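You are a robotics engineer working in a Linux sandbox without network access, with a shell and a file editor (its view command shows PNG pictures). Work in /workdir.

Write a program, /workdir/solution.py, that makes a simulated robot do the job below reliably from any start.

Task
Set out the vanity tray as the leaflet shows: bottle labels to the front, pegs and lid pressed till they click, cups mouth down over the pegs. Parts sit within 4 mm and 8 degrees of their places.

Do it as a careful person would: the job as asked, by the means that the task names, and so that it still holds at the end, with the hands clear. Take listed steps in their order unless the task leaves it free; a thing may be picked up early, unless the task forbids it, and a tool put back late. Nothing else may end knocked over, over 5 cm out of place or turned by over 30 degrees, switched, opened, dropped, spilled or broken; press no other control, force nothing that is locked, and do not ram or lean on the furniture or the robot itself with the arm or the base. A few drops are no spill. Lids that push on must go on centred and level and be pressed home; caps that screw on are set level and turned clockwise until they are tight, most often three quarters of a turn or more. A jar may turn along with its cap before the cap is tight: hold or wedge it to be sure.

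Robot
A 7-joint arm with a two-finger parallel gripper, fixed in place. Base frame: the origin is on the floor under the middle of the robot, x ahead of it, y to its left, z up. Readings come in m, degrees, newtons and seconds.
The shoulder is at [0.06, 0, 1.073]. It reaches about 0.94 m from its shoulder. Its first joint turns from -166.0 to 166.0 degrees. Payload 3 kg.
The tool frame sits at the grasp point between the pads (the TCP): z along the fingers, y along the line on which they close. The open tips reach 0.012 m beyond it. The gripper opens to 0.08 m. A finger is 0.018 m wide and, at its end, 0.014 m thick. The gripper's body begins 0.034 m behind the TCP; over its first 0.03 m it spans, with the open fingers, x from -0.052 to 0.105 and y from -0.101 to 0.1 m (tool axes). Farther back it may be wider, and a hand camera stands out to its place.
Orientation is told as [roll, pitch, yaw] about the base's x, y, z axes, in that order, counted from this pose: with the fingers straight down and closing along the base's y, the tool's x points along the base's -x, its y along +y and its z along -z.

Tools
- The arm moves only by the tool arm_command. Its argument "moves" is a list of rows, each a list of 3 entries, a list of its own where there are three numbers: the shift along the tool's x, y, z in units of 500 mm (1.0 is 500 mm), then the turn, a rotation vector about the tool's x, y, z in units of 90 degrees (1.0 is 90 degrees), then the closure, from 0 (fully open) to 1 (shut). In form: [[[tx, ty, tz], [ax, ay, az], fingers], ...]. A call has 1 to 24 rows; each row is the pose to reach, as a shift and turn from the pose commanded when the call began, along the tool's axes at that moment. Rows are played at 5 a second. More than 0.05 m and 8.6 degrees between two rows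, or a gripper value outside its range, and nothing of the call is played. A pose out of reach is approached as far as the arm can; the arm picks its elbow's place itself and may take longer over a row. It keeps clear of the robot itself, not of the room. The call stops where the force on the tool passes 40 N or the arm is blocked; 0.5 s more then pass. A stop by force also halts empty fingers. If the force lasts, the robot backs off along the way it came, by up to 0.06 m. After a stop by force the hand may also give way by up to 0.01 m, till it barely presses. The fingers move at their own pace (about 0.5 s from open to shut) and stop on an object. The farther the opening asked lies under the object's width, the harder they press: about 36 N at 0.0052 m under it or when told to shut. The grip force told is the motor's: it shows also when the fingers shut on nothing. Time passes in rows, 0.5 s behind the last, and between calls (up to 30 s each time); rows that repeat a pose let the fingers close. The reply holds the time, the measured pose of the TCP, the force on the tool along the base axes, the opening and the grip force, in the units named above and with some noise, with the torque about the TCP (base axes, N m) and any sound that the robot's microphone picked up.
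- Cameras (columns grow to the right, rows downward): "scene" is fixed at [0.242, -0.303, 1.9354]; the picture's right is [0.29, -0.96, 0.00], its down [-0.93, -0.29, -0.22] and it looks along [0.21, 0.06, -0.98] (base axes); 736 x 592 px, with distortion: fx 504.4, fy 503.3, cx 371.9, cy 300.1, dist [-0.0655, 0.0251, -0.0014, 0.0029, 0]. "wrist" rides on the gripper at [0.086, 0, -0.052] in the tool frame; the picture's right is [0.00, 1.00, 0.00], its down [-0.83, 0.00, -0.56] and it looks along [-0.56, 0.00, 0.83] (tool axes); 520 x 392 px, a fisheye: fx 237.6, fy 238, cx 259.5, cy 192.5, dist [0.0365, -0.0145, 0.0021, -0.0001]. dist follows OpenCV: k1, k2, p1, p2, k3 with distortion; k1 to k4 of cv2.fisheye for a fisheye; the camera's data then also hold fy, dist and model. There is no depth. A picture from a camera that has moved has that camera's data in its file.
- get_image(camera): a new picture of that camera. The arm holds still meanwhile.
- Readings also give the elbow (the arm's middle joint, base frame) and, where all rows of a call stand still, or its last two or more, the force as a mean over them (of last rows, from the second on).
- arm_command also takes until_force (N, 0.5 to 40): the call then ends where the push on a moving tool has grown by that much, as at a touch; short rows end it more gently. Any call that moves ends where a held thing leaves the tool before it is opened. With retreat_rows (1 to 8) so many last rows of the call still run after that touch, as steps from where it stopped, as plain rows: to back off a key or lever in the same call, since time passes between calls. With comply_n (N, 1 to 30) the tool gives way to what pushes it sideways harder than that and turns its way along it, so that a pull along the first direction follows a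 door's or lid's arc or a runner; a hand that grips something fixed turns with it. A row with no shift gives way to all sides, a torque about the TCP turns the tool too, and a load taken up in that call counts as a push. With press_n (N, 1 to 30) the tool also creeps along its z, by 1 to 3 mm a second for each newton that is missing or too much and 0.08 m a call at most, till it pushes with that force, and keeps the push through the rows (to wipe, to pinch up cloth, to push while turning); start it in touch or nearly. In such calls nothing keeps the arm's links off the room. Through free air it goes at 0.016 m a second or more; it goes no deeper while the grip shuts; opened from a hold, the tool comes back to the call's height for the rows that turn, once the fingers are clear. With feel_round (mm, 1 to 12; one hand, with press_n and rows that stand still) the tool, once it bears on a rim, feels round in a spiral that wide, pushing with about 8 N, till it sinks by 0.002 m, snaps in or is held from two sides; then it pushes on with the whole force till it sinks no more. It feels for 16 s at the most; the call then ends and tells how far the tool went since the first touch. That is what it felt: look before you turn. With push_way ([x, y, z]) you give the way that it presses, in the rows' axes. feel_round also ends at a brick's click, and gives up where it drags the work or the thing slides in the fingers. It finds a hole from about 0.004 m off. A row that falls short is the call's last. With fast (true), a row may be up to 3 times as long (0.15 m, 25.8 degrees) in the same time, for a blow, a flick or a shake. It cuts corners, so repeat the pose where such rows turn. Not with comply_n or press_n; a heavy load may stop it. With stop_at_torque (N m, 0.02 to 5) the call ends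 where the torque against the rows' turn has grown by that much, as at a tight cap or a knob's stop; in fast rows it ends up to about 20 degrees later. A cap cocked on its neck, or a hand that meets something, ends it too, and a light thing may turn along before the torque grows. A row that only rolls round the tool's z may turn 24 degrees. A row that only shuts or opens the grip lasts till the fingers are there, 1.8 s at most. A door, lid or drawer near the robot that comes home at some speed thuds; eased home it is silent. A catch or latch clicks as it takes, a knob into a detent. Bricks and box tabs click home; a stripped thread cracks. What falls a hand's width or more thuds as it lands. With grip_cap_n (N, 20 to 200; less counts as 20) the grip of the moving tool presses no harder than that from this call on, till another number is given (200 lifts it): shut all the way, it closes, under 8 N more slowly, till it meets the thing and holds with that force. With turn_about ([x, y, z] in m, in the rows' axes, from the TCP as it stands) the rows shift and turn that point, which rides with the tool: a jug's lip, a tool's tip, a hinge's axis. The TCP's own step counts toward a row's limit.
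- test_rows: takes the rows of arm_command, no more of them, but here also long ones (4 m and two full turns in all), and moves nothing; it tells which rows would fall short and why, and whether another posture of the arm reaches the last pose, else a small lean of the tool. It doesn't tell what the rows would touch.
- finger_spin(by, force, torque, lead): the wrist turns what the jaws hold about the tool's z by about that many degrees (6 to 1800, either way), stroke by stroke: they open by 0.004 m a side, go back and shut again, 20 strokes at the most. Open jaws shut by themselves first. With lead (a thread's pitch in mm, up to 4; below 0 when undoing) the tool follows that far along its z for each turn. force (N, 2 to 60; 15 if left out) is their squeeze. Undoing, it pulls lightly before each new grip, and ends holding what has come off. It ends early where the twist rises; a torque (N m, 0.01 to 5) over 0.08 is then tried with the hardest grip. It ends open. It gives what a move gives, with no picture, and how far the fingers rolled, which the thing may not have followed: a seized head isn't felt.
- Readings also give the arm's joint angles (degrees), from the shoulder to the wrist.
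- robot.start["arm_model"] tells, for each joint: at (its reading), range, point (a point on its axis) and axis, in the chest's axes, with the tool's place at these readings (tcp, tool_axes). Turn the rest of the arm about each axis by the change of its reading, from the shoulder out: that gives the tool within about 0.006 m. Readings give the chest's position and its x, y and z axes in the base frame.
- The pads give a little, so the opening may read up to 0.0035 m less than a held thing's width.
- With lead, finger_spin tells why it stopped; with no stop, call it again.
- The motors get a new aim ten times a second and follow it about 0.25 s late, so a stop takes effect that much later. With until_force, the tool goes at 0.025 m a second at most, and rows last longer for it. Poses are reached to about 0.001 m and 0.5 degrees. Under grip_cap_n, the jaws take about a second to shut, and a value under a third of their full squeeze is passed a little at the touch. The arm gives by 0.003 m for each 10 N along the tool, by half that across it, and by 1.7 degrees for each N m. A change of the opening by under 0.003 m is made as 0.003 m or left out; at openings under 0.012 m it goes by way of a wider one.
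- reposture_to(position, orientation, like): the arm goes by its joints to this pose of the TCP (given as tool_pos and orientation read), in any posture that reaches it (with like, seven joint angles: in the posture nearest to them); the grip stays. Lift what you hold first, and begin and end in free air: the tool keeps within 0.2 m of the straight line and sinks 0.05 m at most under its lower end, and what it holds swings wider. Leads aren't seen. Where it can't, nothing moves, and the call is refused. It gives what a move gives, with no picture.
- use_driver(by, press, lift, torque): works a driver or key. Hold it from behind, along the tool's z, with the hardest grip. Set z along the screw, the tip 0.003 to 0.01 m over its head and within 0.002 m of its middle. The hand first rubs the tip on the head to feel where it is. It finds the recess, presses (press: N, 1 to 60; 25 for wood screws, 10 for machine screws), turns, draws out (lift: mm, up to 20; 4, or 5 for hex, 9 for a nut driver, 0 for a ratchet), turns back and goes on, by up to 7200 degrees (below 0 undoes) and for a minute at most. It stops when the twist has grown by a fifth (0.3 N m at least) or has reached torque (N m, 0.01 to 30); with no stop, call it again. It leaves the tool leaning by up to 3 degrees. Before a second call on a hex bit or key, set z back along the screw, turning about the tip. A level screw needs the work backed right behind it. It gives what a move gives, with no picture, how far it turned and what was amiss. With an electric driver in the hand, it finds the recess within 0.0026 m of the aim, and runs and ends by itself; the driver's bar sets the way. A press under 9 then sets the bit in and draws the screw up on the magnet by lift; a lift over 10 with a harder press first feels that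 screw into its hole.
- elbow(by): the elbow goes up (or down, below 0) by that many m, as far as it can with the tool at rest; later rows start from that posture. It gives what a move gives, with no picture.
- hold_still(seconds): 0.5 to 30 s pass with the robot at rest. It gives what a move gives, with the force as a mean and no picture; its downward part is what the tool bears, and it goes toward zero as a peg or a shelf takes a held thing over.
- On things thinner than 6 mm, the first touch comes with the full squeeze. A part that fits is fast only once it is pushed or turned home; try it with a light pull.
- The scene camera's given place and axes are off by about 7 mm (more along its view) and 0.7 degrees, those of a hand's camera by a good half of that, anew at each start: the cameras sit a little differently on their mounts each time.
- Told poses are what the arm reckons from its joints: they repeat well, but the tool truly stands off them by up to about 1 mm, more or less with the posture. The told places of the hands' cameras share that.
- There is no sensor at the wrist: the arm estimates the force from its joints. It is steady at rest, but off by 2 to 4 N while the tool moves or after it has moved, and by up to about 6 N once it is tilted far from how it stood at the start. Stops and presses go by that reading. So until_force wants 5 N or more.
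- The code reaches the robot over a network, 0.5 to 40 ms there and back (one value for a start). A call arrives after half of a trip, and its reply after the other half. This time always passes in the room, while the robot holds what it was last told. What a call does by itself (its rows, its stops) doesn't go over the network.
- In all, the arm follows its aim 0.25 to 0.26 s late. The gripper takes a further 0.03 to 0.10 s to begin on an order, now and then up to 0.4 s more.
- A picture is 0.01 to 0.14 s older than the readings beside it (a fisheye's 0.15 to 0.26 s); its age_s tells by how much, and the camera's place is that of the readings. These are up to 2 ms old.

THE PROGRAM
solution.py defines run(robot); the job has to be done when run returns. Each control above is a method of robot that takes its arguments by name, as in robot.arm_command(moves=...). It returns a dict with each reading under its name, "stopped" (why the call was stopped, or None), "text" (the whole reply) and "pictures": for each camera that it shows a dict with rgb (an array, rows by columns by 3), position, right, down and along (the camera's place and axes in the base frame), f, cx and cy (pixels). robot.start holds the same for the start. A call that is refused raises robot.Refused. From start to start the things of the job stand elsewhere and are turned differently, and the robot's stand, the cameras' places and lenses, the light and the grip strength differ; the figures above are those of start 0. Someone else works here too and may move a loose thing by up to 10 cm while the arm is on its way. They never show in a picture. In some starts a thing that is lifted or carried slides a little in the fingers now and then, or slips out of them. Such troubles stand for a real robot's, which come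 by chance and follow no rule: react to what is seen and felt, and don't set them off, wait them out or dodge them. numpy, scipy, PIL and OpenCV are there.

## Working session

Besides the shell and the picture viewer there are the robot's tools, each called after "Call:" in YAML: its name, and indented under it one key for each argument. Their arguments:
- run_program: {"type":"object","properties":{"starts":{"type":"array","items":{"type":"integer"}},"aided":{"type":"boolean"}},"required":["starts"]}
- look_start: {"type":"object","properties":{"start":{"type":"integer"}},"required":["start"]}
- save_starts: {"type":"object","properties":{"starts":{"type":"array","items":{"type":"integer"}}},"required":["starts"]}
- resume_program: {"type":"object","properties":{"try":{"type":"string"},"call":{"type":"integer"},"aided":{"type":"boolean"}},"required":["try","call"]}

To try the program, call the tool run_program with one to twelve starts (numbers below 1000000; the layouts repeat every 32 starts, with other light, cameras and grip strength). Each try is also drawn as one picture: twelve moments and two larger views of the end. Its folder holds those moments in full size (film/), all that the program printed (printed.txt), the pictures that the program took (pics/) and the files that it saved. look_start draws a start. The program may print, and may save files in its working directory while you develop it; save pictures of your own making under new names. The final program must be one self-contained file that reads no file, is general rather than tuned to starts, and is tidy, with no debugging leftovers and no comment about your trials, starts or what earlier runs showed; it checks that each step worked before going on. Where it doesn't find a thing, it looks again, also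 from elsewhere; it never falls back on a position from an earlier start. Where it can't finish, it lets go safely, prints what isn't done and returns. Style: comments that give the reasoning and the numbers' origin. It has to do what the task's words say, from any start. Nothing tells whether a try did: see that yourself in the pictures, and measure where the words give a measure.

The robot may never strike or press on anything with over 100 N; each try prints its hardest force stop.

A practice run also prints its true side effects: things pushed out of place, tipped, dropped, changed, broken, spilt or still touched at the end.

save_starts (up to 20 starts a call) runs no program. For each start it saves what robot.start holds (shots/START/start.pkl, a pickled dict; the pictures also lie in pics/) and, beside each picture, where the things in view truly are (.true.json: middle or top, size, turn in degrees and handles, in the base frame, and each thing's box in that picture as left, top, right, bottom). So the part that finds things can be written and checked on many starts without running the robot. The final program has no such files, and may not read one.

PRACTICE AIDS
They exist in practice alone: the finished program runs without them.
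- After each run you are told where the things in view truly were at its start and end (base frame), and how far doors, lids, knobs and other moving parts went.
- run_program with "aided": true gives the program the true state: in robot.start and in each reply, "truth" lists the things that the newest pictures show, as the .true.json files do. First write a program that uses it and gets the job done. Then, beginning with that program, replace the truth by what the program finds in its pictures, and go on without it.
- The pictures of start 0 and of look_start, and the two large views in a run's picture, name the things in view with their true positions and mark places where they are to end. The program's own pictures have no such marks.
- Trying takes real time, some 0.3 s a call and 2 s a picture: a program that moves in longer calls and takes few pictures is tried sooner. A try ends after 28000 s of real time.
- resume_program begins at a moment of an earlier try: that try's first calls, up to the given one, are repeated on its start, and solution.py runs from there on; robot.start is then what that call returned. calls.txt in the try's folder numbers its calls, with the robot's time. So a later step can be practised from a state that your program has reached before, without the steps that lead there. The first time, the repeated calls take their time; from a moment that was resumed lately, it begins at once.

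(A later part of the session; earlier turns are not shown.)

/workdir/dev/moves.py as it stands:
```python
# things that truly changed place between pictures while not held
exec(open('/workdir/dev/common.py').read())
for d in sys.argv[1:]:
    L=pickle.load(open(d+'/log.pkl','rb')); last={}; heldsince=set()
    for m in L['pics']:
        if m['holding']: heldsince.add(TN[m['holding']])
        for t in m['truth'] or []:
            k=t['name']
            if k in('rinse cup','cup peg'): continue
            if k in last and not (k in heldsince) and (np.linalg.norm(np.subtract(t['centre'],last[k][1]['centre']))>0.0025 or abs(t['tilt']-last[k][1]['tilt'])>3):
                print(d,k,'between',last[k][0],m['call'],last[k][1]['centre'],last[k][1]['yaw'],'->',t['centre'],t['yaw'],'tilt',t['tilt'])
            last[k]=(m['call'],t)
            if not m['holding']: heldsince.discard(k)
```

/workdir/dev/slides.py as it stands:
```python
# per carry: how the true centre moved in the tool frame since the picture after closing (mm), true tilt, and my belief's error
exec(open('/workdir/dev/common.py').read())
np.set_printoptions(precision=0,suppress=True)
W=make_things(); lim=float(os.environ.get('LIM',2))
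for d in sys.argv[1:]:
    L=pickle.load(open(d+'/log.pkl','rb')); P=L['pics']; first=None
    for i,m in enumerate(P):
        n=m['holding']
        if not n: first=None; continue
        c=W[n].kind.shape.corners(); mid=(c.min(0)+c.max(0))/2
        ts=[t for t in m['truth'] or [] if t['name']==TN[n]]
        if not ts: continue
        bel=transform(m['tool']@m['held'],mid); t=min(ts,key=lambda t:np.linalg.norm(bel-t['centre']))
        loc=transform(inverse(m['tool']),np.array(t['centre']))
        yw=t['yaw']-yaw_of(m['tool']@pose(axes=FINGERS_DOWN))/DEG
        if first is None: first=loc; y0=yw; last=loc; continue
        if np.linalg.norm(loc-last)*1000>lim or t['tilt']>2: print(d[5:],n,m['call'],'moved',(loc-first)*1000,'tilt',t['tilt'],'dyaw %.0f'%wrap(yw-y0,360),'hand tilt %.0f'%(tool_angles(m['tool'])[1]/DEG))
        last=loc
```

Call:
run_program:
  starts: [32,1,4,5]
  aided: true

```text
start 32: the program ran to its end; ended at 923 s after 666 calls; force stops 0; side effects: none; picture: runs/021_start32/film.png
truly, at the start (base frame, m): hand wash dispenser middle [0.822, -0.07, 0.835], turned 38.0 degrees; amenity caddy middle [0.399, 0.023, 0.771], turned 1.0 degrees; shower cap carton middle [0.369, 0.271, 0.79], turned -90.0 degrees; cotton bud carton middle [0.351, -0.246, 0.79], turned 107.0 degrees; teal dental kit middle [0.62, 0.16, 0.84], turned 0.0 degrees; comb carton middle [0.58, 0.16, 0.82], turned 0.0 degrees; orange dental kit middle [0.546, 0.16, 0.84], turned 0.0 degrees; welcome sign middle [0.383, 0.159, 0.785], turned 0.0 degrees; rinse cup middle [0.461, -0.554, 0.782], turned 105.0 degrees; rinse cup middle [0.647, -0.588, 0.782], turned -101.0 degrees; shampoo miniature middle [0.414, -0.238, 0.781], turned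 -107.0 degrees; conditioner miniature middle [0.308, -0.427, 0.781], turned 100.0 degrees; shower gel miniature middle [0.427, -0.67, 0.781], turned 20.0 degrees; body lotion miniature middle [0.403, -0.399, 0.781], turned -169.0 degrees; china soap dish middle [0.56, 0.312, 0.751], turned -91.0 degrees; lavender soap middle [0.324, -0.078, 0.75], turned 82.0 degrees
truly, at the end (base frame, m): hand wash dispenser middle [0.592, -0.074, 0.845], turned -90.0 degrees; amenity caddy middle [0.595, -0.176, 0.781], turned -90.0 degrees; shower cap carton middle [0.582, -0.153, 0.805], turned -90.0 degrees; cotton bud carton middle [0.582, -0.199, 0.805], turned 91.0 degrees; teal dental kit middle [0.607, -0.144, 0.85], turned -90.0 degrees; comb carton middle [0.608, -0.176, 0.83], turned -90.0 degrees; orange dental kit middle [0.608, -0.206, 0.85], turned -90.0 degrees; welcome sign middle [0.502, -0.394, 0.79], turned -90.0 degrees; rinse cup middle [0.595, -0.425, 0.792], turned 104.0 degrees; rinse cup middle [0.595, -0.342, 0.792], turned -100.0 degrees; shampoo miniature middle [0.505, -0.166, 0.791], turned -92.0 degrees; conditioner miniature middle [0.504, -0.21, 0.791], turned -90.0 degrees; shower gel miniature middle [0.504, -0.255, 0.791], turned -92.0 degrees; body lotion miniature middle [0.504, -0.301, 0.791], turned -89.0 degrees; china soap dish middle [0.504, -0.085, 0.761], turned 90.0 degrees; lavender soap middle [0.506, -0.084, 0.774], turned -90.0 degrees
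Not done: []

start 1: the program ran to its end; ended at 1698 s after 1168 calls; force stops 0; side effects: none; picture: runs/021_start1/film.png
truly, at the start (base frame, m): hand wash dispenser middle [0.344, 0.558, 0.835], turned -9.0 degrees; amenity caddy middle [0.27, 0.489, 0.771], turned -42.0 degrees; shower cap carton middle [0.132, 0.676, 0.79], turned 161.0 degrees; cotton bud carton middle [0.104, 0.593, 0.79], turned -55.0 degrees; teal dental kit middle [0.312, 0.711, 0.84], turned 47.0 degrees; comb carton middle [0.285, 0.682, 0.82], turned 47.0 degrees; orange dental kit middle [0.262, 0.657, 0.84], turned 47.0 degrees; welcome sign middle [0.153, 0.536, 0.785], turned 47.0 degrees; rinse cup middle [0.743, 0.099, 0.782], turned -3.0 degrees; rinse cup middle [0.797, 0.195, 0.782], turned -46.0 degrees; shampoo miniature middle [0.563, 0.097, 0.781], turned 45.0 degrees; conditioner miniature middle [0.412, 0.278, 0.781], turned -165.0 degrees; shower gel miniature middle [0.535, 0.187, 0.781], turned -167.0 degrees; body lotion miniature middle [0.313, 0.263, 0.781], turned -136.0 degrees; china soap dish middle [0.327, 0.368, 0.751], turned -27.0 degrees; lavender soap middle [0.511, 0.672, 0.75], turned -41.0 degrees
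truly, at the end (base frame, m): hand wash dispenser middle [0.47, 0.506, 0.845], turned -44.0 degrees; amenity caddy middle [0.544, 0.438, 0.781], turned -45.0 degrees; shower cap carton middle [0.518, 0.445, 0.805], turned 135.0 degrees; cotton bud carton middle [0.551, 0.413, 0.805], turned -45.0 degrees; teal dental kit middle [0.531, 0.469, 0.85], turned -44.0 degrees; comb carton middle [0.553, 0.447, 0.83], turned -45.0 degrees; orange dental kit middle [0.575, 0.425, 0.85], turned -45.0 degrees; welcome sign middle [0.634, 0.218, 0.79], turned -45.0 degrees; rinse cup middle [0.721, 0.262, 0.792], turned -3.0 degrees; rinse cup middle [0.664, 0.32, 0.792], turned -45.0 degrees; shampoo miniature middle [0.475, 0.382, 0.791], turned -47.0 degrees; conditioner miniature middle [0.505, 0.35, 0.791], turned -46.0 degrees; shower gel miniature middle [0.55, 0.345, 0.774], turned -36.0 degrees; body lotion miniature middle [0.569, 0.286, 0.791], turned -46.0 degrees; china soap dish middle [0.414, 0.434, 0.766], turned 135.0 degrees; lavender soap middle [0.236, 0.438, 0.75], turned -179.0 degrees
soap: held as it is now, it leaves the hand no room.
soap: held as it is now, it leaves the hand no room.
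soap: the soap does not go in.
soap: held as it is now, it leaves the hand no room.
soap: the soap does not go in.
There is no way to take the soap and set it in.
The shower gel is nowhere to be seen.
Not done: ['soap', 'shower gel']

start 4: the program ran to its end; ended at 1217 s after 805 calls; force stops 0; side effects: none; picture: runs/021_start4/film.png
truly, at the start (base frame, m): hand wash dispenser middle [0.644, 0.463, 0.835], turned 69.0 degrees; amenity caddy middle [0.35, 0.409, 0.771], turned 66.0 degrees; shower cap carton middle [0.466, 0.658, 0.79], turned 106.0 degrees; cotton bud carton middle [0.563, 0.56, 0.79], turned 92.0 degrees; teal dental kit middle [0.326, 0.66, 0.84], turned 57.0 degrees; comb carton middle [0.305, 0.626, 0.82], turned 57.0 degrees; orange dental kit middle [0.286, 0.598, 0.84], turned 57.0 degrees; welcome sign middle [0.199, 0.46, 0.785], turned 57.0 degrees; rinse cup middle [0.77, -0.031, 0.782], turned -44.0 degrees; rinse cup middle [0.874, 0.04, 0.782], turned 136.0 degrees; shampoo miniature middle [0.541, 0.115, 0.781], turned -78.0 degrees; conditioner miniature middle [0.449, 0.146, 0.781], turned -120.0 degrees; shower gel miniature middle [0.508, 0.033, 0.781], turned 32.0 degrees; body lotion miniature middle [0.407, 0.193, 0.781], turned -12.0 degrees; china soap dish middle [0.24, 0.317, 0.751], turned -173.0 degrees; lavender soap middle [0.337, 0.238, 0.75], turned -36.0 degrees
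truly, at the end (base frame, m): hand wash dispenser middle [0.506, 0.401, 0.845], turned -47.0 degrees; amenity caddy middle [0.581, 0.333, 0.781], turned -45.0 degrees; shower cap carton middle [0.555, 0.339, 0.805], turned 135.0 degrees; cotton bud carton middle [0.588, 0.306, 0.805], turned 135.0 degrees; teal dental kit middle [0.568, 0.364, 0.85], turned -45.0 degrees; comb carton middle [0.589, 0.342, 0.83], turned -46.0 degrees; orange dental kit middle [0.612, 0.32, 0.85], turned -45.0 degrees; welcome sign middle [0.669, 0.112, 0.79], turned -45.0 degrees; rinse cup middle [0.756, 0.156, 0.792], turned -45.0 degrees; rinse cup middle [0.698, 0.214, 0.792], turned 135.0 degrees; shampoo miniature middle [0.509, 0.275, 0.791], turned -46.0 degrees; conditioner miniature middle [0.54, 0.244, 0.791], turned -46.0 degrees; shower gel miniature middle [0.573, 0.211, 0.791], turned -45.0 degrees; body lotion miniature middle [0.604, 0.181, 0.791], turned -46.0 degrees; china soap dish middle [0.452, 0.332, 0.761], turned 135.0 degrees; lavender soap middle [0.306, 0.405, 0.75], turned 120.0 degrees
soap: held as it is now, it leaves the hand no room.
soap: held as it is now, it leaves the hand no room.
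soap: held as it is now, it leaves the hand no room.
soap: held as it is now, it leaves the hand no room.
soap: held as it is now, it leaves the hand no room.
body lotion: held as it is now, it leaves the hand no room.
There is no way to take the soap and set it in.
Not done: ['soap']

start 5: the program ran to its end; ended at 1040 s after 738 calls; force stops 0; side effects: none; picture: runs/021_start5/film.png
truly, at the start (base frame, m): hand wash dispenser middle [0.501, 0.556, 0.835], turned 172.0 degrees; amenity caddy middle [0.359, 0.398, 0.771], turned 46.0 degrees; shower cap carton middle [0.438, 0.448, 0.79], turned 50.0 degrees; cotton bud carton middle [0.268, 0.432, 0.79], turned -150.0 degrees; teal dental kit middle [0.395, 0.683, 0.84], turned 42.0 degrees; comb carton middle [0.366, 0.656, 0.82], turned 42.0 degrees; orange dental kit middle [0.34, 0.633, 0.84], turned 42.0 degrees; welcome sign middle [0.22, 0.523, 0.785], turned 42.0 degrees; rinse cup middle [0.783, -0.017, 0.782], turned -63.0 degrees; rinse cup middle [0.839, 0.087, 0.782], turned -31.0 degrees; shampoo miniature middle [0.431, 0.153, 0.781], turned 46.0 degrees; conditioner miniature middle [0.613, 0.521, 0.781], turned -124.0 degrees; shower gel miniature middle [0.63, -0.005, 0.781], turned 0.0 degrees; body lotion miniature middle [0.252, 0.265, 0.781], turned 167.0 degrees; china soap dish middle [0.227, 0.345, 0.751], turned -117.0 degrees; lavender soap middle [0.325, 0.223, 0.75], turned -33.0 degrees
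truly, at the end (base frame, m): hand wash dispenser middle [0.506, 0.401, 0.845], turned -42.0 degrees; amenity caddy middle [0.581, 0.333, 0.781], turned -45.0 degrees; shower cap carton middle [0.556, 0.34, 0.805], turned 135.0 degrees; cotton bud carton middle [0.587, 0.307, 0.805], turned 135.0 degrees; teal dental kit middle [0.569, 0.363, 0.85], turned -45.0 degrees; comb carton middle [0.59, 0.342, 0.83], turned -45.0 degrees; orange dental kit middle [0.612, 0.32, 0.85], turned -46.0 degrees; welcome sign middle [0.669, 0.112, 0.79], turned -45.0 degrees; rinse cup middle [0.698, 0.214, 0.792], turned -62.0 degrees; rinse cup middle [0.757, 0.156, 0.792], turned -30.0 degrees; shampoo miniature middle [0.509, 0.276, 0.791], turned -44.0 degrees; conditioner miniature middle [0.54, 0.244, 0.791], turned -46.0 degrees; shower gel miniature middle [0.573, 0.211, 0.791], turned -48.0 degrees; body lotion miniature middle [0.604, 0.18, 0.791], turned -43.0 degrees; china soap dish middle [0.453, 0.332, 0.761], turned 135.0 degrees; lavender soap middle [0.453, 0.333, 0.774], turned -45.0 degrees
right peg: held as it is now, it leaves the hand no room.
soap: held as it is now, it leaves the hand no room.
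Not done: []
```

```bash
cd /workdir; sed -n '/^dish/,$p' runs/021_start1/notes.txt | cut -c1-130 | head -150; python3 dev/slides.py runs/021_start1 | head -40
```

```text
dish seat cost 0.6 w 9 [-90.   8.] call 373
  hover 0.58 [ 0.6 -0.6  0.3] -0.0
  closed w9.2 f26.5 s0.71 n59 [-0.7  0.1  0. ] [0. 0. 0.]
  gauge 0.57 [-1.1 -0.2] [0.1] SLID 0.87 [-0.2  0.3 -1.4] [0.3 7.1 0.2] 389
  host 0.90 [ 0.5 -0.1  0.2]
  lowered [ 0.1 -0. ] [ 0.3 -0.3 -6.2] of 10.0 [-1.3, -0.9, 1.4] 396
  gauge 0.87 [-0.2  0.4] [-1.4] best 0.87 [-0.2 -0.   0.4] [ 0.1 -1.4  0.1] 401
  host 0.74 [0.4 0.3 0.3]
  lowered [0.1 0.3] [ 0.3  0.4 -5.8] of 10.0 [-0.3, -1.2, 1.8] 404
  lowered [-0.4 -0.8] [-0.2 -0.1 -6.2] of 10.0 [-1.1, -2.9, 0.9] 410
  lowered [0.5 0.6] [  1.   -0.8 -12. ] of 10.0 [-1.2, -0.9, -0.4] 416
  lowered [-0.3  0.3] [-0.1  0.5 -5. ] of 10.0 [-0.4, -1.5, 1.2] 421
  lowered [-0.1 -0.1] [ 0.2 -0.4 -6.4] of 10.0 [-0.6, -1.0, 2.0] 425
  lowered [-0.2 -0.3] [ 0.6  0.  -4.3] of 10.0 [-0.7, -1.1, 1.0] 430
  lowered [-0.   0.5] [-0.4  0.8 -5.8] of 10.0 [0.0, -0.7, -1.3] 436
  gauge 0.88 [-0.2  0.2] [-0.6] best 0.88 [-0.2  0.   0.2] [ 0.2 -0.6 -0.1] 441
  host 0.88 [-0.6 -0.2 -0. ]
  lowered [0.1 0.2] [-0.4  0.  -5.2] of 10.0 [-0.8, -1.0, 0.6] 445
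  lowered [-0.  -0.2] [ 0.  -0.7 -2.7] of 10.0 [0.7, -1.6, 0.5] 450
  after 0.31 rival 0.57 [-1.7  0.3 -0.2] 0.2
  after 0.47 rival 0.75 [-1.3  0.8 -0.3] 0.3
  after 0.57 rival 0.74 [-1.5  0.6 -0.2] 0.3
dish seat cost 0.8 w 9 [-90.  16.] call 458
  hover 0.78 [ 0.5 -0.1 -0.1] -0.2
  closed w9.2 f26.9 s0.24 n32 [0.8 0.3 0.2] [-0.1  0.   0. ]
  gauge 0.68 [-0.9  0.2] [-1.] best 0.79 [ 0.4  0.  -0.5] [-0.1  6.6  0.5] 471
  host 0.85 [0.  0.1 0. ]
  lowered [0.  0.2] [ 0.  -0.5 -5.9] of 10.0 [-1.5, -0.7, 0.3] 477
  gauge 0.07 [-0.3 -0. ] [0.] SLID 0.41 [ 4.6 -0.3 15.2] [-0.8 -6.  -0.7] 482
  host 0.83 [0.2 0.  0. ]
  lowered [0.7 0.5] [-0.  -0.3  3. ] of 10.0 [0.9, -1.6, -1.1] 486
  after 0.23 rival 0.33 [ 0.2 -0.1  0. ] 0.4
  after 0.51 rival 0.53 [-0.8 -1.   0. ] 0.0
  after 0.59 rival 0.59 [-0.9 -1.   0.1] 0.1
soap seat cost 2.8 w 54 [90.  8.] call 495
  hover 0.55 [-0.1  0.1  0.2] -0.3
  closed w53.2 f27.3 s0.76 n63 [0.2 1.3 0.4] [ 0. -0. -0.]
  gauge 0.52 [ 0.  -0.1] [-0.1] SLID 0.77 [ 0.1 -0.4 -1.4] [-0.2  3.4 -0.1] 508
  host 0.11 [ 0.3 -0.8  0. ]
TROUBLE held as it is now, it leaves the hand no room 508
  gauge 0.73 [-0.1 -0. ] [0.1] best 0.75 [ 0.5 -0.   0.8] [-0.2 -3.6  0.2] 513
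  lowered [ 0.1 -0.2] [-0.  -0.6 -2.6] of 0 [-1.2, -1.8, 0.7] 516
  after 0.61 rival 0.00 [0.8 0.6 0.2] 0.8
soap ASIDE cost 2.2 w 54 [-90.  -8.] call 521
  hover 0.52 [ 0.1 -0.4 -0.1] 0.1
  closed w53.2 f27.2 s0.49 n63 [-0.7 -0.3  0.2] [-0.  0.  0.]
  gauge 0.70 [-0.8 -0.1] [0.6] SLID 0.87 [ 0.1  0.4 -0.9] [-0.2  2.4  0.3] 537
  lowered [ 0.2 -0.1] [ 0.1  0.1 -1.6] of 0 [0.4, -0.3, 2.3] 540
  after 0.72 rival 0.00 [ 0.  -0.1  0.1] 0.6
soap seat cost 1.8 w 54 [-90.  16.] call 543
  hover 0.58 [-0.  -1.6 -0.1] 0.3
  closed w53.2 f27.3 s0.51 n65 [-0.4 -0.9 -0.2] [ 0.1  0.  -0. ]
  gauge 0.27 [-0.3  0. ] [-0.] SLID 0.47 [-0.8 -0.3 -0.3] [-0.1 -4.4 -0.1] 557
  host 0.10 [-0.1 -0.1 -0. ]
  lowered [-0.2  0.1] [-0.  -0.4 -7.3] of 8.0 [0.1, -0.7, -0.1] 561
  gauge 0.58 [-0.3 -0.1] [0.3] SLID 0.70 [-0.6  0.1 -0.4] [ 0.1  2.  -0.4] 566
  host 0.16 [1.5 0.9 0.1]
TROUBLE held as it is now, it leaves the hand no room 566
  gauge 0.80 [-0.2 -0.1] [0.4] best 0.82 [-0.1 -0.  -0.2] [-0.8  1.1  0.1] 571
  lowered [0.2 0.2] [ 0.2  0.1 -1.4] of 0 [-0.7, -1.5, 1.0] 576
  after 0.51 rival 0.00 [-0.3  0.8  0.1] 1.0
soap seat cost 1.8 w 54 [-90.  24.] call 581
  hover 0.61 [-0.  -1.3  0.5] -0.8
  closed w53.2 f26.7 s0.55 n63 [-0.1  0.3  0.3] [-0. -0.  0.]
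  gauge 0.76 [ 0.1 -0.2] [-0.6] best 0.79 [ 0.2 -0.1 -0.3] [-0.  -1.4 -0.1] 594
  host 0.08 [-0.  -0.4 -0.1]
  lowered [-0.2 -0.3] [-0.5  0.  -7.7] of 8.0 [1.0, 0.1, 1.6] 600
  gauge 0.83 [ 0.  -0.1] [-0.4] best 0.84 [ 0.1 -0.  -0.1] [ 0.  -0.5  0. ] 605
  host 0.09 [0.8 0.4 0. ]
  lowered [0.8 0.5] [-0.1 -0.1 -7.7] of 8.0 [-0.4, -0.8, 2.1] 610
  lowered [-0.1 -0.3] [-0.3 -0.8 -7.4] of 8.0 [-2.0, -0.3, 2.2] 615
  lowered [-0.1 -0.1] [-0.5  0.3 -7.8] of 8.0 [0.2, 1.2, 1.1] 620
  lowered [-0.1  0.3] [ 0.1 -0.  -7.7] of 8.0 [0.9, -0.4, -0.1] 624
  lowered [0.3 0.3] [ 0.3 -0.5 -7.2] of 8.0 [0.6, -0.5, 0.5] 629
  lowered [-0.1 -0.1] [-0.4  0.5 -7.9] of 8.0 [0.2, -1.1, -0.3] 633
  lowered [-0.3 -0.2] [-0.8 -0.6 -7. ] of 8.0 [-0.7, -1.5, 1.3] 638
  gauge 0.80 [ 0.1 -0.1] [-0.2] best 0.80 [ 0.1  0.  -0.1] [ 0.  -0.2 -0. ] 643
  host 0.08 [ 0.1 -0.9 -0. ]
  lowered [-0.  -0.4] [-0.3  0.4 -7.5] of 8.0 [0.7, -0.8, 2.4] 646
  lowered [0.3 0.2] [-0.   0.3 -8. ] of 8.0 [0.1, -0.8, 2.3] 651
  lowered [-0.7  0.6] [-0.9 -0.2 -8.2] of 8.0 [0.9, -1.4, 1.8] 657
  lowered [0.2 0.1] [-0.3 -0.3 -7.9] of 8.0 [0.4, -1.3, 0.0] 661
  lowered [ 0.1 -0.4] [ 0.1 -0.5 -7.4] of 8.0 [-2.0, 0.6, 3.3] 666
  lowered [ 0.6 -0. ] [ 0.5  0.2 -7.2] of 8.0 [0.4, -0.2, 2.6] 672
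  lowered [-0.3 -0.1] [-0.2  0.4 -7.1] of 8.0 [0.9, -0.8, 1.8] 676
  lowered [-0.1 -0.3] [-0.1 -0.1 -7.2] of 8.0 [-0.3, -0.5, 0.8] 682
TROUBLE the soap does not go in 683
  gauge 0.76 [-0.1  0. ] [-0.] best 0.80 [ 0.9 -0.3 -0.9] [ 0.   1.2 -0.1] 688
  lowered [ 0.  -0.4] [-0.2 -0.7 -1.1] of 0 [0.2, 0.5, -1.1] 693
  after 0.56 rival 0.00 [0.4 1.2 0.2] 0.6
soap seat cost 2.8 w 54 [-90.   8.] call 698
  hover 0.72 [-0.2 -0.9 -0.1] -0.6
  closed w53.3 f27.3 s0.76 n63 [-0.   0.7  0.3] [0. 0. 0.]
  gauge 0.68 [ 0.3 -0.1] [0.1] best 0.71 [-0.4 -0.2 -0.7] [-0.6  2.3  0.7] 711
  host 0.16 [ 0.6 -1.6 -0.1]
TROUBLE held as it is now, it leaves the hand no room 711
  gauge 0.81 [-0.3 -0.1] [0.5] best 0.81 [-0.3  0.  -0.2] [-0.4  0.8 -0.2] 716
  lowered [-0.4 -0.2] [-0.7 -0.7 -0.9] of 0 [1.2, -1.2, 0.2] 721
  after 0.60 rival 0.00 [ 0.7  0.5 -0.1] 0.6
soap seat cost 2.8 w 54 [90. 16.] call 726
  hover 0.63 [ 0.5 -0.1  0.1] 0.1
  closed w53.2 f27.0 s0.59 n63 [0.1 0.2 0.3] [ 0. -0. -0.]
  gauge 0.82 [ 0.5 -0.2] [-0.] best 0.82 [ 0.5 -0.1 -0.2] [ 0. -0. -0.] 742
  host 0.10 [-0.9  0.1 -0. ]
  lowered [ 0.9 -0.4] [ 0.1 -0.6 -8.1] of 8.0 [-0.2, -0.8, 0.8] 747
  gauge 0.73 [ 0.1 -0.1] [-0.] best 0.73 [ 0.1 -0.  -0.1] [-0. -0.  0.] 752
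  host 0.15 [-1.  -1.3 -0.1]
  lowered [0.2 0.3] [-0.5  0.1 -8.9] of 8.0 [1.0, -1.6, 0.3] 756
  lowered [-0.2  0.2] [ 0.1 -0.3 -8.8] of 8.0 [0.6, -0.7, 1.5] 760
  lowered [ 0.3 -0.8] [-0.2 -0.7 -8.7] of 8.0 [-0.1, 0.1, 0.4] 766
  lowered [-0.3  0.1] [-0.6  0.  -8.7] of 8.0 [1.1, 0.1, 1.0] 771
  lowered [0.1 0.1] [-0.2 -0.1 -8.9] of 8.0 [0.6, -0.5, 1.1] 776
  lowered [-0.2 -0.4] [-0.4  0.1 -8.5] of 8.0 [-0.4, -1.0, -0.4] 780
  lowered [-0.  -0.2] [-0.5 -0.3 -9. ] of 8.0 [0.7, 0.2, 1.0] 785
  gauge 0.77 [ 0. -0.] [0.] best 0.77 [ 0.  0. -0.] [-0.  0.  0.] 790
  host 0.10 [-0.7  0.  -0. ]
  lowered [-0.2 -0.3] [ 0.4 -0.9 -8.7] of 8.0 [-1.8, -1.1, 0.6] 793
  lowered [-0.2  0.6] [-0.2 -0.6 -8.8] of 8.0 [0.8, -0.5, 1.7] 799
  lowered [ 0.3 -0.3] [-0.4 -0.6 -8.3] of 8.0 [0.7, -1.4, 1.3] 803
  lowered [ 0.3 -0. ] [-0.6  0.1 -8.5] of 8.0 [0.2, -0.9, 1.0] 809
  lowered [0.3 0. ] [-0.2 -0.4 -8.9] of 8.0 [0.5, 0.0, 1.4] 814
  lowered [0.  0.4] [-0.5  0.  -9.2] of 8.0 [-0.1, -0.3, 1.0] 820
  lowered [ 0.6 -0.2] [-0.3 -0.6 -9.5] of 8.0 [0.0, -2.2, 0.6] 826
  lowered [0.4 0. ] [-0.1 -0.4 -9.3] of 8.0 [-0.6, -0.9, 1.0] 832
TROUBLE the soap does not go in 833
  gauge 0.87 [ 0.  -0.1] [-0.] best 0.87 [ 0.  -0.  -0.1] [ 0. -0. -0.] 839
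  lowered [ 0.1 -0.2] [ 0.1 -0.  -1. ] of 0 [0.2, -0.9, 2.0] 842
  after 0.67 rival 0.00 [ 0.4 -2.   0. ] 0.2
shampoo seat cost 0.5 w 20 [105.  -0.] call 847
  hover 0.70 [-0.8  0.4  0.1] 0.0
  closed w20.0 f26.6 s0.74 n68 [-0.2  0.1  0. ] [-0. -0.  0.]
  gauge 0.77 [ 0.2 -0.1] [0.2] SLID 0.94 [ 2.2  0.2 -1.7] [ 0.4 -0.8  0. ] 860
  label -2
  host 0.95 [-0.6 -0.2 -0. ]
  lowered [ 0.2 -0.3] [-0.8 -0.3 -1.4] of 10.0 [0.0, -1.7, 0.5] 863
  after 0.61 rival 0.00 [0.3 0.1 0. ] 0.0
conditioner seat cost 2.5 w 20 [90. -0.] call 866
  hover 0.66 [-0.2  0.3  0. ] 0.0
conditioner seat cost 2.5 w 20 [90. -0.] call 870
  hover 0.78 [ 0.2 -0.4  0. ] 0.0
conditioner seat cost 2.8 w 20 [90. -8.] call 874
  hover 0.78 [-0.3 -0.  -0.1] 0.0
  closed w20.2 f27.3 s0.87 n66 [ 0.5 -0.6 -0. ] [ 0.1 -0.  -0. ]
  gauge 0.94 [ 0.3 -0.2] [0.3] best 0.96 [ 2.8 -0.1 -0.9] [-0.1 -1.3 -0. ] 887
  label -2
  host 0.93 [ 0.2 -0.3  0.2]
  lowered [-0.8 -0.1] [-0.1 -0.3  0.3] of 10.0 [-0.3, -2.3, 3.9] 891
  after 0.74 rival 0.00 [-0.   0.3  0.1] 0.0
shower gel seat cost 2.5 w 20 [90. -0.] call 894
  hover 0.31 [-0.5 -0.7 -0. ] 0.0
021_start1 dish 399 moved [-0. -1. -1.] tilt 10 dyaw -0 hand tilt 15
021_start1 dish 401 moved [-1. -1. -0.] tilt 10 dyaw -0 hand tilt 15
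021_start1 dish 439 moved [-1. -1. -0.] tilt 10 dyaw -1 hand tilt 14
021_start1 dish 441 moved [-0. -1. -1.] tilt 10 dyaw -0 hand tilt 14
021_start1 dish 480 moved [ 1.  1. -0.] tilt 12 dyaw -2 hand tilt 15
021_start1 dish 482 moved [ 1.  0. -0.] tilt 11 dyaw -1 hand tilt 16
021_start1 soap 511 moved [-0.  0. -0.] tilt 3 dyaw 0 hand tilt 11
021_start1 soap 513 moved [ 0. -0.  0.] tilt 3 dyaw 1 hand tilt 11
021_start1 soap 564 moved [1. 0. 0.] tilt 3 dyaw -1 hand tilt 13
021_start1 soap 566 moved [ 0. -1. -0.] tilt 3 dyaw -1 hand tilt 13
```

```bash
cd /workdir && sed -n '/^shower gel/,$p' runs/021_start1/notes.txt | cut -c1-130 | head -32; for r in 1 4 5 32; do python3 dev/slides.py runs/021_start$r | grep -v "soap\|dish"; done; python3 dev/moves.py runs/021_start{1,4,5,32} | cut -c1-170
```

```text
shower gel seat cost 2.5 w 20 [90. -0.] call 894
  hover 0.31 [-0.5 -0.7 -0. ] 0.0
  closed w20.2 f26.9 s0.94 n68 [ 0.8 -0.   0.1] [ 0.1 -0.2  0. ]
  gauge 0.64 [-0.1 -0.1] [0.1] SLID 0.84 [-0.5 -0.5  8.8] [-0.2 -3.2  0.1] 907
  label 0
  host 0.89 [-0.2 -0.1  0. ]
  lowered [-0.3  0.1] [-0.5 -0.  -0.3] of 10.0 [0.9, -1.4, 1.1] 910
  after 0.04 rival 0.00 [0.1 1.  0. ] 0.0
  after 0.13 rival 0.00 [ 0.6 -1.1 -0. ] 0.0
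  after 0.07 rival 0.00 [-0. -1. -0.] 0.0
   relocate tray 0.74 [ 0.7 -0.6 -0.5]
   relocate shower gel 0.23 [ -1.1   8.3 -10. ]
   relocate shower gel 0.24 [-0.8  0.3 -0. ]
   relocate shower gel 0.30 [ -4.    4.7 -10. ]
shower gel seat cost 4.0 w 20 [105.  -0.] call 936
   review shower gel 0.03 at 0.23 939
   relocate shower gel 0.29 [-2.4 -1.8 -0. ]
shower gel seat cost 4.0 w 20 [105.  -0.] call 944
  hover 0.02 [-0.   0.4  0. ] 0.0
   relocate shower gel 0.42 [ 0.4 -0.   0. ]
shower gel seat cost 4.0 w 20 [105.  -0.] call 953
  hover 0.05 [-1.  -0.9 -0. ] 0.0
   relocate shower gel 0.31 [ 0.9 -0.2 -0. ]
shower gel seat cost 4.0 w 20 [105.  -0.] call 962
  hover 0.01 [-0.7  2.   0. ] 0.0
   relocate shower gel 0.38 [-1.1  0.5  0. ]
shower gel seat cost 4.0 w 20 [105.  -0.] call 971
  hover 0.01 [-0.3  1.2 -0. ] 0.0
   relocate shower gel 0.36 [-0.1 -0.5  0. ]
shower gel seat cost 4.0 w 20 [105.  -0.] call 980
  hover 0.03 [ 0.5 -0.5  0. ] 0.0
   relocate shower gel 0.42 [0.7 0.7 0. ]
runs/021_start1 china soap dish between 790 837 [0.416, 0.436, 0.766] 135.0 -> [0.414, 0.434, 0.766] 135.0 tilt 12
runs/021_start32 lavender soap between 506 508 [0.324, -0.078, 0.75] 82.0 -> [0.341, -0.127, 0.75] 84.0 tilt 0
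```

```bash
cd /workdir && cat > dev/stats.py <<'E'
# ratings by part over runs
import sys,re,collections
D=collections.defaultdict(lambda:collections.defaultdict(list))
for d in sys.argv[1:]:
    cur=None
    for l in open(d+'/notes.txt'):
        m=re.match(r'(\w[\w ]*?) (seat|ASIDE) cost',l)
        if m: cur=m[1]+('' if m[2]=='seat' else '*'); first=True; continue
        m=re.match(r'  (hover|alike|host|after|gauge) ([\d.]+)',l)
        if m and cur: D[cur][m[1]].append(float(m[2]))
        m=re.match(r'  lowered .*\[ *\S+ +\S+ +(\S+) *\] of ([\d.]+)',l)
        if m and cur and float(m[2]): D[cur]['tries'].append(first); first=False
for k,v in D.items():
    if k.endswith('*'): continue
    print(k.ljust(14),' '.join('%s %d-%d'%(a,100*min(b),100*max(b)) if a!='tries' else 'tries %d/%d'%(len(b),sum(b)) for a,b in v.items()))
E
python3 dev/stats.py runs/021_start{4,5,32}; grep -h "SLID" runs/021_start{4,5,32}/notes.txt | cut -c1-100 | head -40; grep -h -B1 -A3 "review" runs/021_start32/notes.txt | cut -c1-100 | head -30
```

```text
left peg       hover 40-52 gauge 35-90 host 75-89 tries 5/3 after 52-64
right peg      hover 24-62 gauge 53-89 host 47-91 tries 6/4 after 34-74
left cup       hover 48-54 gauge 75-85 host 74-87 tries 3/3 after 48-72
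right cup      hover 53-64 gauge 63-79 host 82-85 tries 3/3 after 50-62
jar            hover 48-53 gauge 72-80 host 72-84 tries 4/3 after 39-56
lid            hover 59-64 gauge 68-75 host 21-27 tries 3/3 after 52-55
caddy          hover 62-72 alike 43-46 gauge 63-75 host 71-82 tries 3/3 after 45-56
yellow carton  hover 86-92 gauge 89-93 host 52-75 tries 15/3 after 91-96
pink carton    hover 81-90 gauge 78-89 host 9-62 tries 3/3 after 84-91
orange kit     hover 86-91 gauge 91-94 host 11-19 tries 3/3 after 64-76
comb           hover 46-78 gauge 56-91 host 22-46 tries 27/3 after 0-77
teal kit       hover 78-91 gauge 92-92 host 28-54 tries 3/3 after 68-73
dispenser      hover 39-48 alike 39-44 gauge 53-57 host 85-98 tries 3/3 after 23-48
dish           hover 63-79 gauge 71-83 host 88-94 tries 3/3 after 43-53
soap           hover 14-62 gauge 48-73 host 44-80 after 32-61 tries 2/2
shampoo        hover 59-68 gauge 63-80 host 68-92 tries 3/3 after 48-59
conditioner    hover 51-77 gauge 66-97 host 72-93 tries 3/3 after 44-82
shower gel     hover 45-62 gauge 61-69 host 82-87 tries 3/3 after 49-55
body lotion    hover 68-75 gauge 66-85 host 72-82 after 41-66 tries 3/3
sign           hover 1-85 host 59-70 tries 5/3 after 72-84
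  gauge 0.80 [ 1.2 -1.1] [-0.5] SLID 0.91 [ 1.6 -0.2 -1.6] [-0.1 -1.  -0. ] 95
  gauge 0.53 [-0.  -0.2] [0.5] SLID 0.63 [ 1.6 -0.1 -2.2] [0.1 0.2 0.3] 308
  gauge 0.49 [-0.  0.] [0.] SLID 0.68 [-0.3 -0.1 -3. ] [-0.8  7.4 -0.9] 350
  gauge 0.54 [ 0.1 -0.4] [-0.5] SLID 0.72 [ 2.2 -0.5 -1.7] [ 0.5 -0.1  0. ] 373
  gauge 0.55 [ 0.2 -0.1] [0.2] SLID 0.85 [ 1.5 -0.6 -1.7] [ 0.2 -1.5 -0.5] 404
  gauge 0.56 [ 0.2 -0.3] [0.4] SLID 0.66 [ 0.8  0.2 -0.9] [-0.2  0.7  0.1] 432
  gauge 0.54 [ 0.8 -0.1] [-0.3] SLID 0.63 [ 2.2  0.2 -1.6] [-0.3  1.2 -0. ] 461
  gauge 0.67 [ 0.2 -0.2] [-0.2] SLID 0.79 [ 1.1  0.1 -0.9] [-0.4  0.  -0. ] 491
  gauge 0.76 [-0.  -0.2] [0.3] SLID 0.99 [ 3.   0.  -1.4] [ 0.5 -1.7  0. ] 521
  gauge 0.69 [ 0.1 -0.2] [0.2] SLID 0.88 [ 2.5  0.2 -1.1] [ 0.3 -1.5 -0. ] 567
  gauge 0.68 [ 0. -0.] [0.1] SLID 0.79 [-3.3  0.1 14.3] [-0.8 -3.9 -0.2] 588
  gauge 0.81 [ 0.1 -0.1] [0.] SLID 0.90 [ 1.3  0.3 -1.2] [ 0.5 -0.3  0. ] 613
  gauge 0.35 [-0.  0.] [-0.] SLID 0.82 [-1.4 -0.2 -1. ] [-0.5 -1.3  0.1] 46
  gauge 0.74 [-0.3 -0.1] [0.1] SLID 0.88 [-0.2 -0.2 -0.3] [ 1.4  0.7 -0.2] 56
  gauge 0.53 [-0.1  0. ] [-0.] SLID 0.93 [-0.8 -0.  -1.5] [-0.1 -1.1  0. ] 87
  gauge 0.58 [-0.3 -0.2] [0.1] SLID 0.90 [-0.7  0.1  0.4] [ 0.7  5.8 -0.3] 98
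  gauge 0.60 [-0.1 -0.1] [0.1] SLID 0.90 [-0.9 -0.   0.3] [ 0.3  5.9 -0.1] 107
  gauge 0.79 [ 0.4 -0.4] [-0.2] SLID 0.91 [ 1.2  0.1 -1.3] [-0.  -0.9  0. ] 187
  gauge 0.57 [-0.1  0. ] [0.1] SLID 0.81 [-1.   0.1  1. ] [-0.4 -1.7  0. ] 375
  gauge 0.48 [ 0.5 -0.1] [0.] SLID 0.61 [ 0.9 -0.1 -0.8] [ 0.7 -0.2 -0.6] 558
  gauge 0.66 [-0.3 -0. ] [-0.] SLID 0.77 [-0.4 -0.2 -0. ] [-0.8  0.2  0.7] 563
  gauge 0.63 [ 0.3 -0. ] [-0.] SLID 0.83 [ 2.  -0.1 -1.4] [-0.3 -1.1  0. ] 610
  gauge 0.66 [-0.  -0.1] [0.1] SLID 0.93 [ 1.8 -0.7 -1.5] [-0.2 -1.   0.2] 635
  gauge 0.75 [ 0.3 -0.6] [-0.6] SLID 0.84 [-0.2  0.1 -1. ] [ 0.1  0.5 -0. ] 97
  gauge 0.63 [ 0.2 -0.2] [0.] SLID 0.91 [ 1.4  0.4 -1.5] [ 0.1 -1.1 -0.2] 120
  gauge 0.59 [-0.3 -0. ] [0.] SLID 0.91 [-1.3  0.1  1.2] [-0.1 -1.8  0.1] 355
  gauge 0.79 [0.3 0.1] [-0.2] SLID 0.88 [ 0.5 -0.1 -0.2] [-0.2 -1.3 -0.1] 363
  gauge 0.73 [0.  0.1] [-0.1] SLID 0.88 [ 0.3  0.  -0.4] [-0.2 -1.4 -0.1] 407
  gauge 0.80 [ 0.  -0.2] [0.3] SLID 0.97 [ 2.7 -0.3 -1.2] [ 0.  -1.3  0. ] 549
```

```bash
cd /workdir && for r in 4 5 32; do echo == $r; sed -n '/^caddy seat/,/^dispenser/p' runs/021_start$r/notes.txt | awk '/^(yellow|comb)/{p=1} /^(pink|teal|orange|caddy|disp)/{p=0} p' | cut -c1-100 | sed 's/ of 57.0.*\] / /' ; done | head -90
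```

```text
== 4
yellow carton seat cost 0.6 w 16 [180.   8.] call 184
  hover 0.90 [-0.2  0.9 -0.1] 0.1
  closed w15.4 f17.8 s0.93 n83 [-0.6  1.9  0.2] [-0.2 -0.1 -0. ]
  gauge 0.91 [ 0.1 -0.2] [-0.1] best 0.91 [ 0.  -0.   0.3] [ 0.   0.9 -0. ] 200
  host 0.75 [-0.9  0.5 -0.1]
  lowered [-0.  -0.1] [-0.5 -0.4 -0.1] 203
  after 0.91 rival 0.00 [ 0.8 -0.7 -0.1] 0.5
comb seat cost 4.3 w 13 [ 0. 16.] call 250
  hover 0.78 [0.5 0.4 0. ] -3.2
  closed w12.5 f18.3 s1.00 n52 [0.6 1.2 0.3] [-0.2  0.2 -0. ]
  gauge 0.91 [-0.1 -0.1] [0.7] best 0.93 [-0.5 -0.3  0.1] [0.4 0.9 1.4] 264
  host 0.22 [-0.2 -1.1  0. ]
  lowered [-0.2 -0.3] [-0.1 -0.6 -0.7] 269
  after 0.43 rival 0.00 [-0.4  0.2 -0. ] 0.3
== 5
yellow carton seat cost 0.0 w 16 [180.  -0.] call 258
  hover 0.86 [ 0.2  0.2 -0. ] -1.0
  closed w15.4 f17.5 s0.93 n85 [0.7 1.2 0.1] [-0.   0.3 -0. ]
  gauge 0.89 [0.4 0. ] [0.5] best 0.89 [-0.4  0.1  0.8] [0.1 1.  0.2] 271
  host 0.70 [-0.4  0.6 -0.1]
  lowered [-0.6  0.7] [-0.4 -0.3 -0.4] 276
  after 0.95 rival 0.00 [0.1 0.3 0.1] 0.5
comb seat cost 4.3 w 13 [180. -16.] call 323
   review dispenser 0.02 at 0.23 327
   relocate dispenser 0.28 [-0.5 -0.8  0.2]
   relocate dispenser 0.27 [-0.5 -0.6  0. ]
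   relocate dispenser 0.25 [-0.3 -0.6  0. ]
found dispenser 0.28
comb seat cost 4.3 w 13 [180. -16.] call 360
  hover 0.46 [-1.  -0.3  0. ] 3.3
  closed w12.5 f18.4 s0.00 n0 [0. 0. 0.] [0. 0. 0.]
  gauge 0.57 [-0.1  0. ] [0.1] SLID 0.81 [-1.   0.1  1. ] [-0.4 -1.7  0. ] 375
  host 0.31 [-0.1  0.   0. ]
  lowered [0.1 0.2] [  0.4  -0.4 -55.1] 380
  gauge 0.91 [-0.1 -0.1] [-0.1] best 0.91 [ 0.   0.  -0.2] [-0.3 -0.2 -0. ] 385
  host 0.44 [-0.2 -0.1  0. ]
  lowered [-0.2  0.5] [ -0.6  -0.2 -55.3] 391
  lowered [-0.8  0. ] [ -0.4   0.5 -55. ] 397
  lowered [-0.1  0.2] [  0.5  -0.3 -54.9] 402
  lowered [-0.1  0.1] [ -0.2  -0.3 -55.3] 406
  lowered [0.1 0.3] [  0.4  -0.1 -55.4] 411
  lowered [0.3 0.2] [  0.2  -0.2 -55.1] 416
  lowered [0.6 0.2] [  1.   0. -55.] 422
  gauge 0.90 [-0.2 -0.1] [-0.1] best 0.95 [-1.1  0.2 -0.3] [-0.   1.7  0.2] 427
  host 0.45 [ 1.1 -0.8  0. ]
  lowered [0.4 0.2] [ -1.1   0.4 -55.2] 432
  lowered [-0.3  0.2] [ -0.3  -0.  -55.1] 438
  lowered [-0.3 -0.1] [  0.1  -0.2 -55.1] 443
  lowered [0.3 0. ] [ -0.    0.5 -53.9] 448
  lowered [ 0.1 -0.2] [ 0.3 -0.3  2.1] 453
  after 0.00 rival 0.00 [ 0.2 -0.2 -0. ] 0.6
  after 0.77 rival 0.00 [-0.3  0.1  0. ] 0.7
== 32
yellow carton seat cost 0.3 w 16 [180.  -8.] call 198
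  hover 0.92 [-0.2  0.9 -0.1] -0.5
  closed w15.3 f20.6 s0.92 n89 [0.6 1.3 0. ] [-0.1 -0.3  0. ]
  gauge 0.89 [ 0.2 -0. ] [0.4] best 0.94 [-0.2  0.1  1.6] [ 0.   0.9 -0.1] 212
  host 0.54 [ 0.  -0.5 -0. ]
  lowered [-0.2 -0. ] [ -0.9  -0.  -56. ] 215
  gauge 0.92 [0.1 0.1] [0.5] best 0.93 [-0.4  0.1  1.5] [-0.5  0.5 -0.1] 220
  host 0.53 [ 0.1 -0.2  0.1]
  lowered [-0.2  0.6] [ -0.5   0.7 -56. ] 225
  lowered [0.6 0.4] [ -0.2   0.2 -56. ] 231
  lowered [-0.6 -0. ] [ -1.2  -0.8 -55.3] 237
  lowered [-0.   0.3] [ -0.5  -0.6 -56.1] 242
  lowered [0.  0.2] [ -0.3   0.1 -56.1] 248
  lowered [0.  0.4] [ -0.1   0.2 -55.9] 252
  lowered [0.3 0.3] [ -0.2  -0.4 -55.6] 259
  gauge 0.93 [-0.3 -0.1] [0.5] best 0.93 [-0.6  0.   1.2] [-0.2  0.3 -0. ] 264
  host 0.52 [-0.1 -0.1  0.1]
  lowered [ 0.5 -0. ] [  0.2   0.1 -55.9] 269
  lowered [ 0.3 -0.5] [  0.4   0.4 -55.8] 275
  lowered [1. 0.] [  0.8   0.  -55.7] 281
  lowered [0.3 0.6] [  0.3  -0.5 -54.7] 287
  lowered [ 0.1 -0.2] [ 0.4 -0.2  1.5] 293
  after 0.96 rival 0.00 [-0.5  2.3  0.1] 0.5
comb seat cost 4.3 w 13 [180. -16.] call 341
  hover 0.66 [-0.9 -0.2 -0. ] 0.4
  closed w12.6 f17.0 s0.00 n0 [0. 0. 0.] [0. 0. 0.]
  gauge 0.59 [-0.3 -0. ] [0.] SLID 0.91 [-1.3  0.1  1.2] [-0.1 -1.8  0.1] 355
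  host 0.39 [-0.4 -3.9 -0. ]
  lowered [0.  0.3] [ -0.3   0.3 -54.5] 358
  gauge 0.79 [0.3 0.1] [-0.2] SLID 0.88 [ 0.5 -0.1 -0.2] [-0.2 -1.3 -0.1] 363
  host 0.46 [ 0.5 -1.  -0. ]
  lowered [0.2 0.5] [ -0.2   0.7 -55.3] 368
  lowered [0.2 0.1] [  0.1   0.6 -55.1] 373
  lowered [0.1 0. ] [  0.2  -0.2 -55.2] 378
  lowered [ 0.1 -0.6] [ -0.3  -0.6 -55.1] 384
  lowered [0.4 0.2] [  0.1   0.3 -55.1] 390
```

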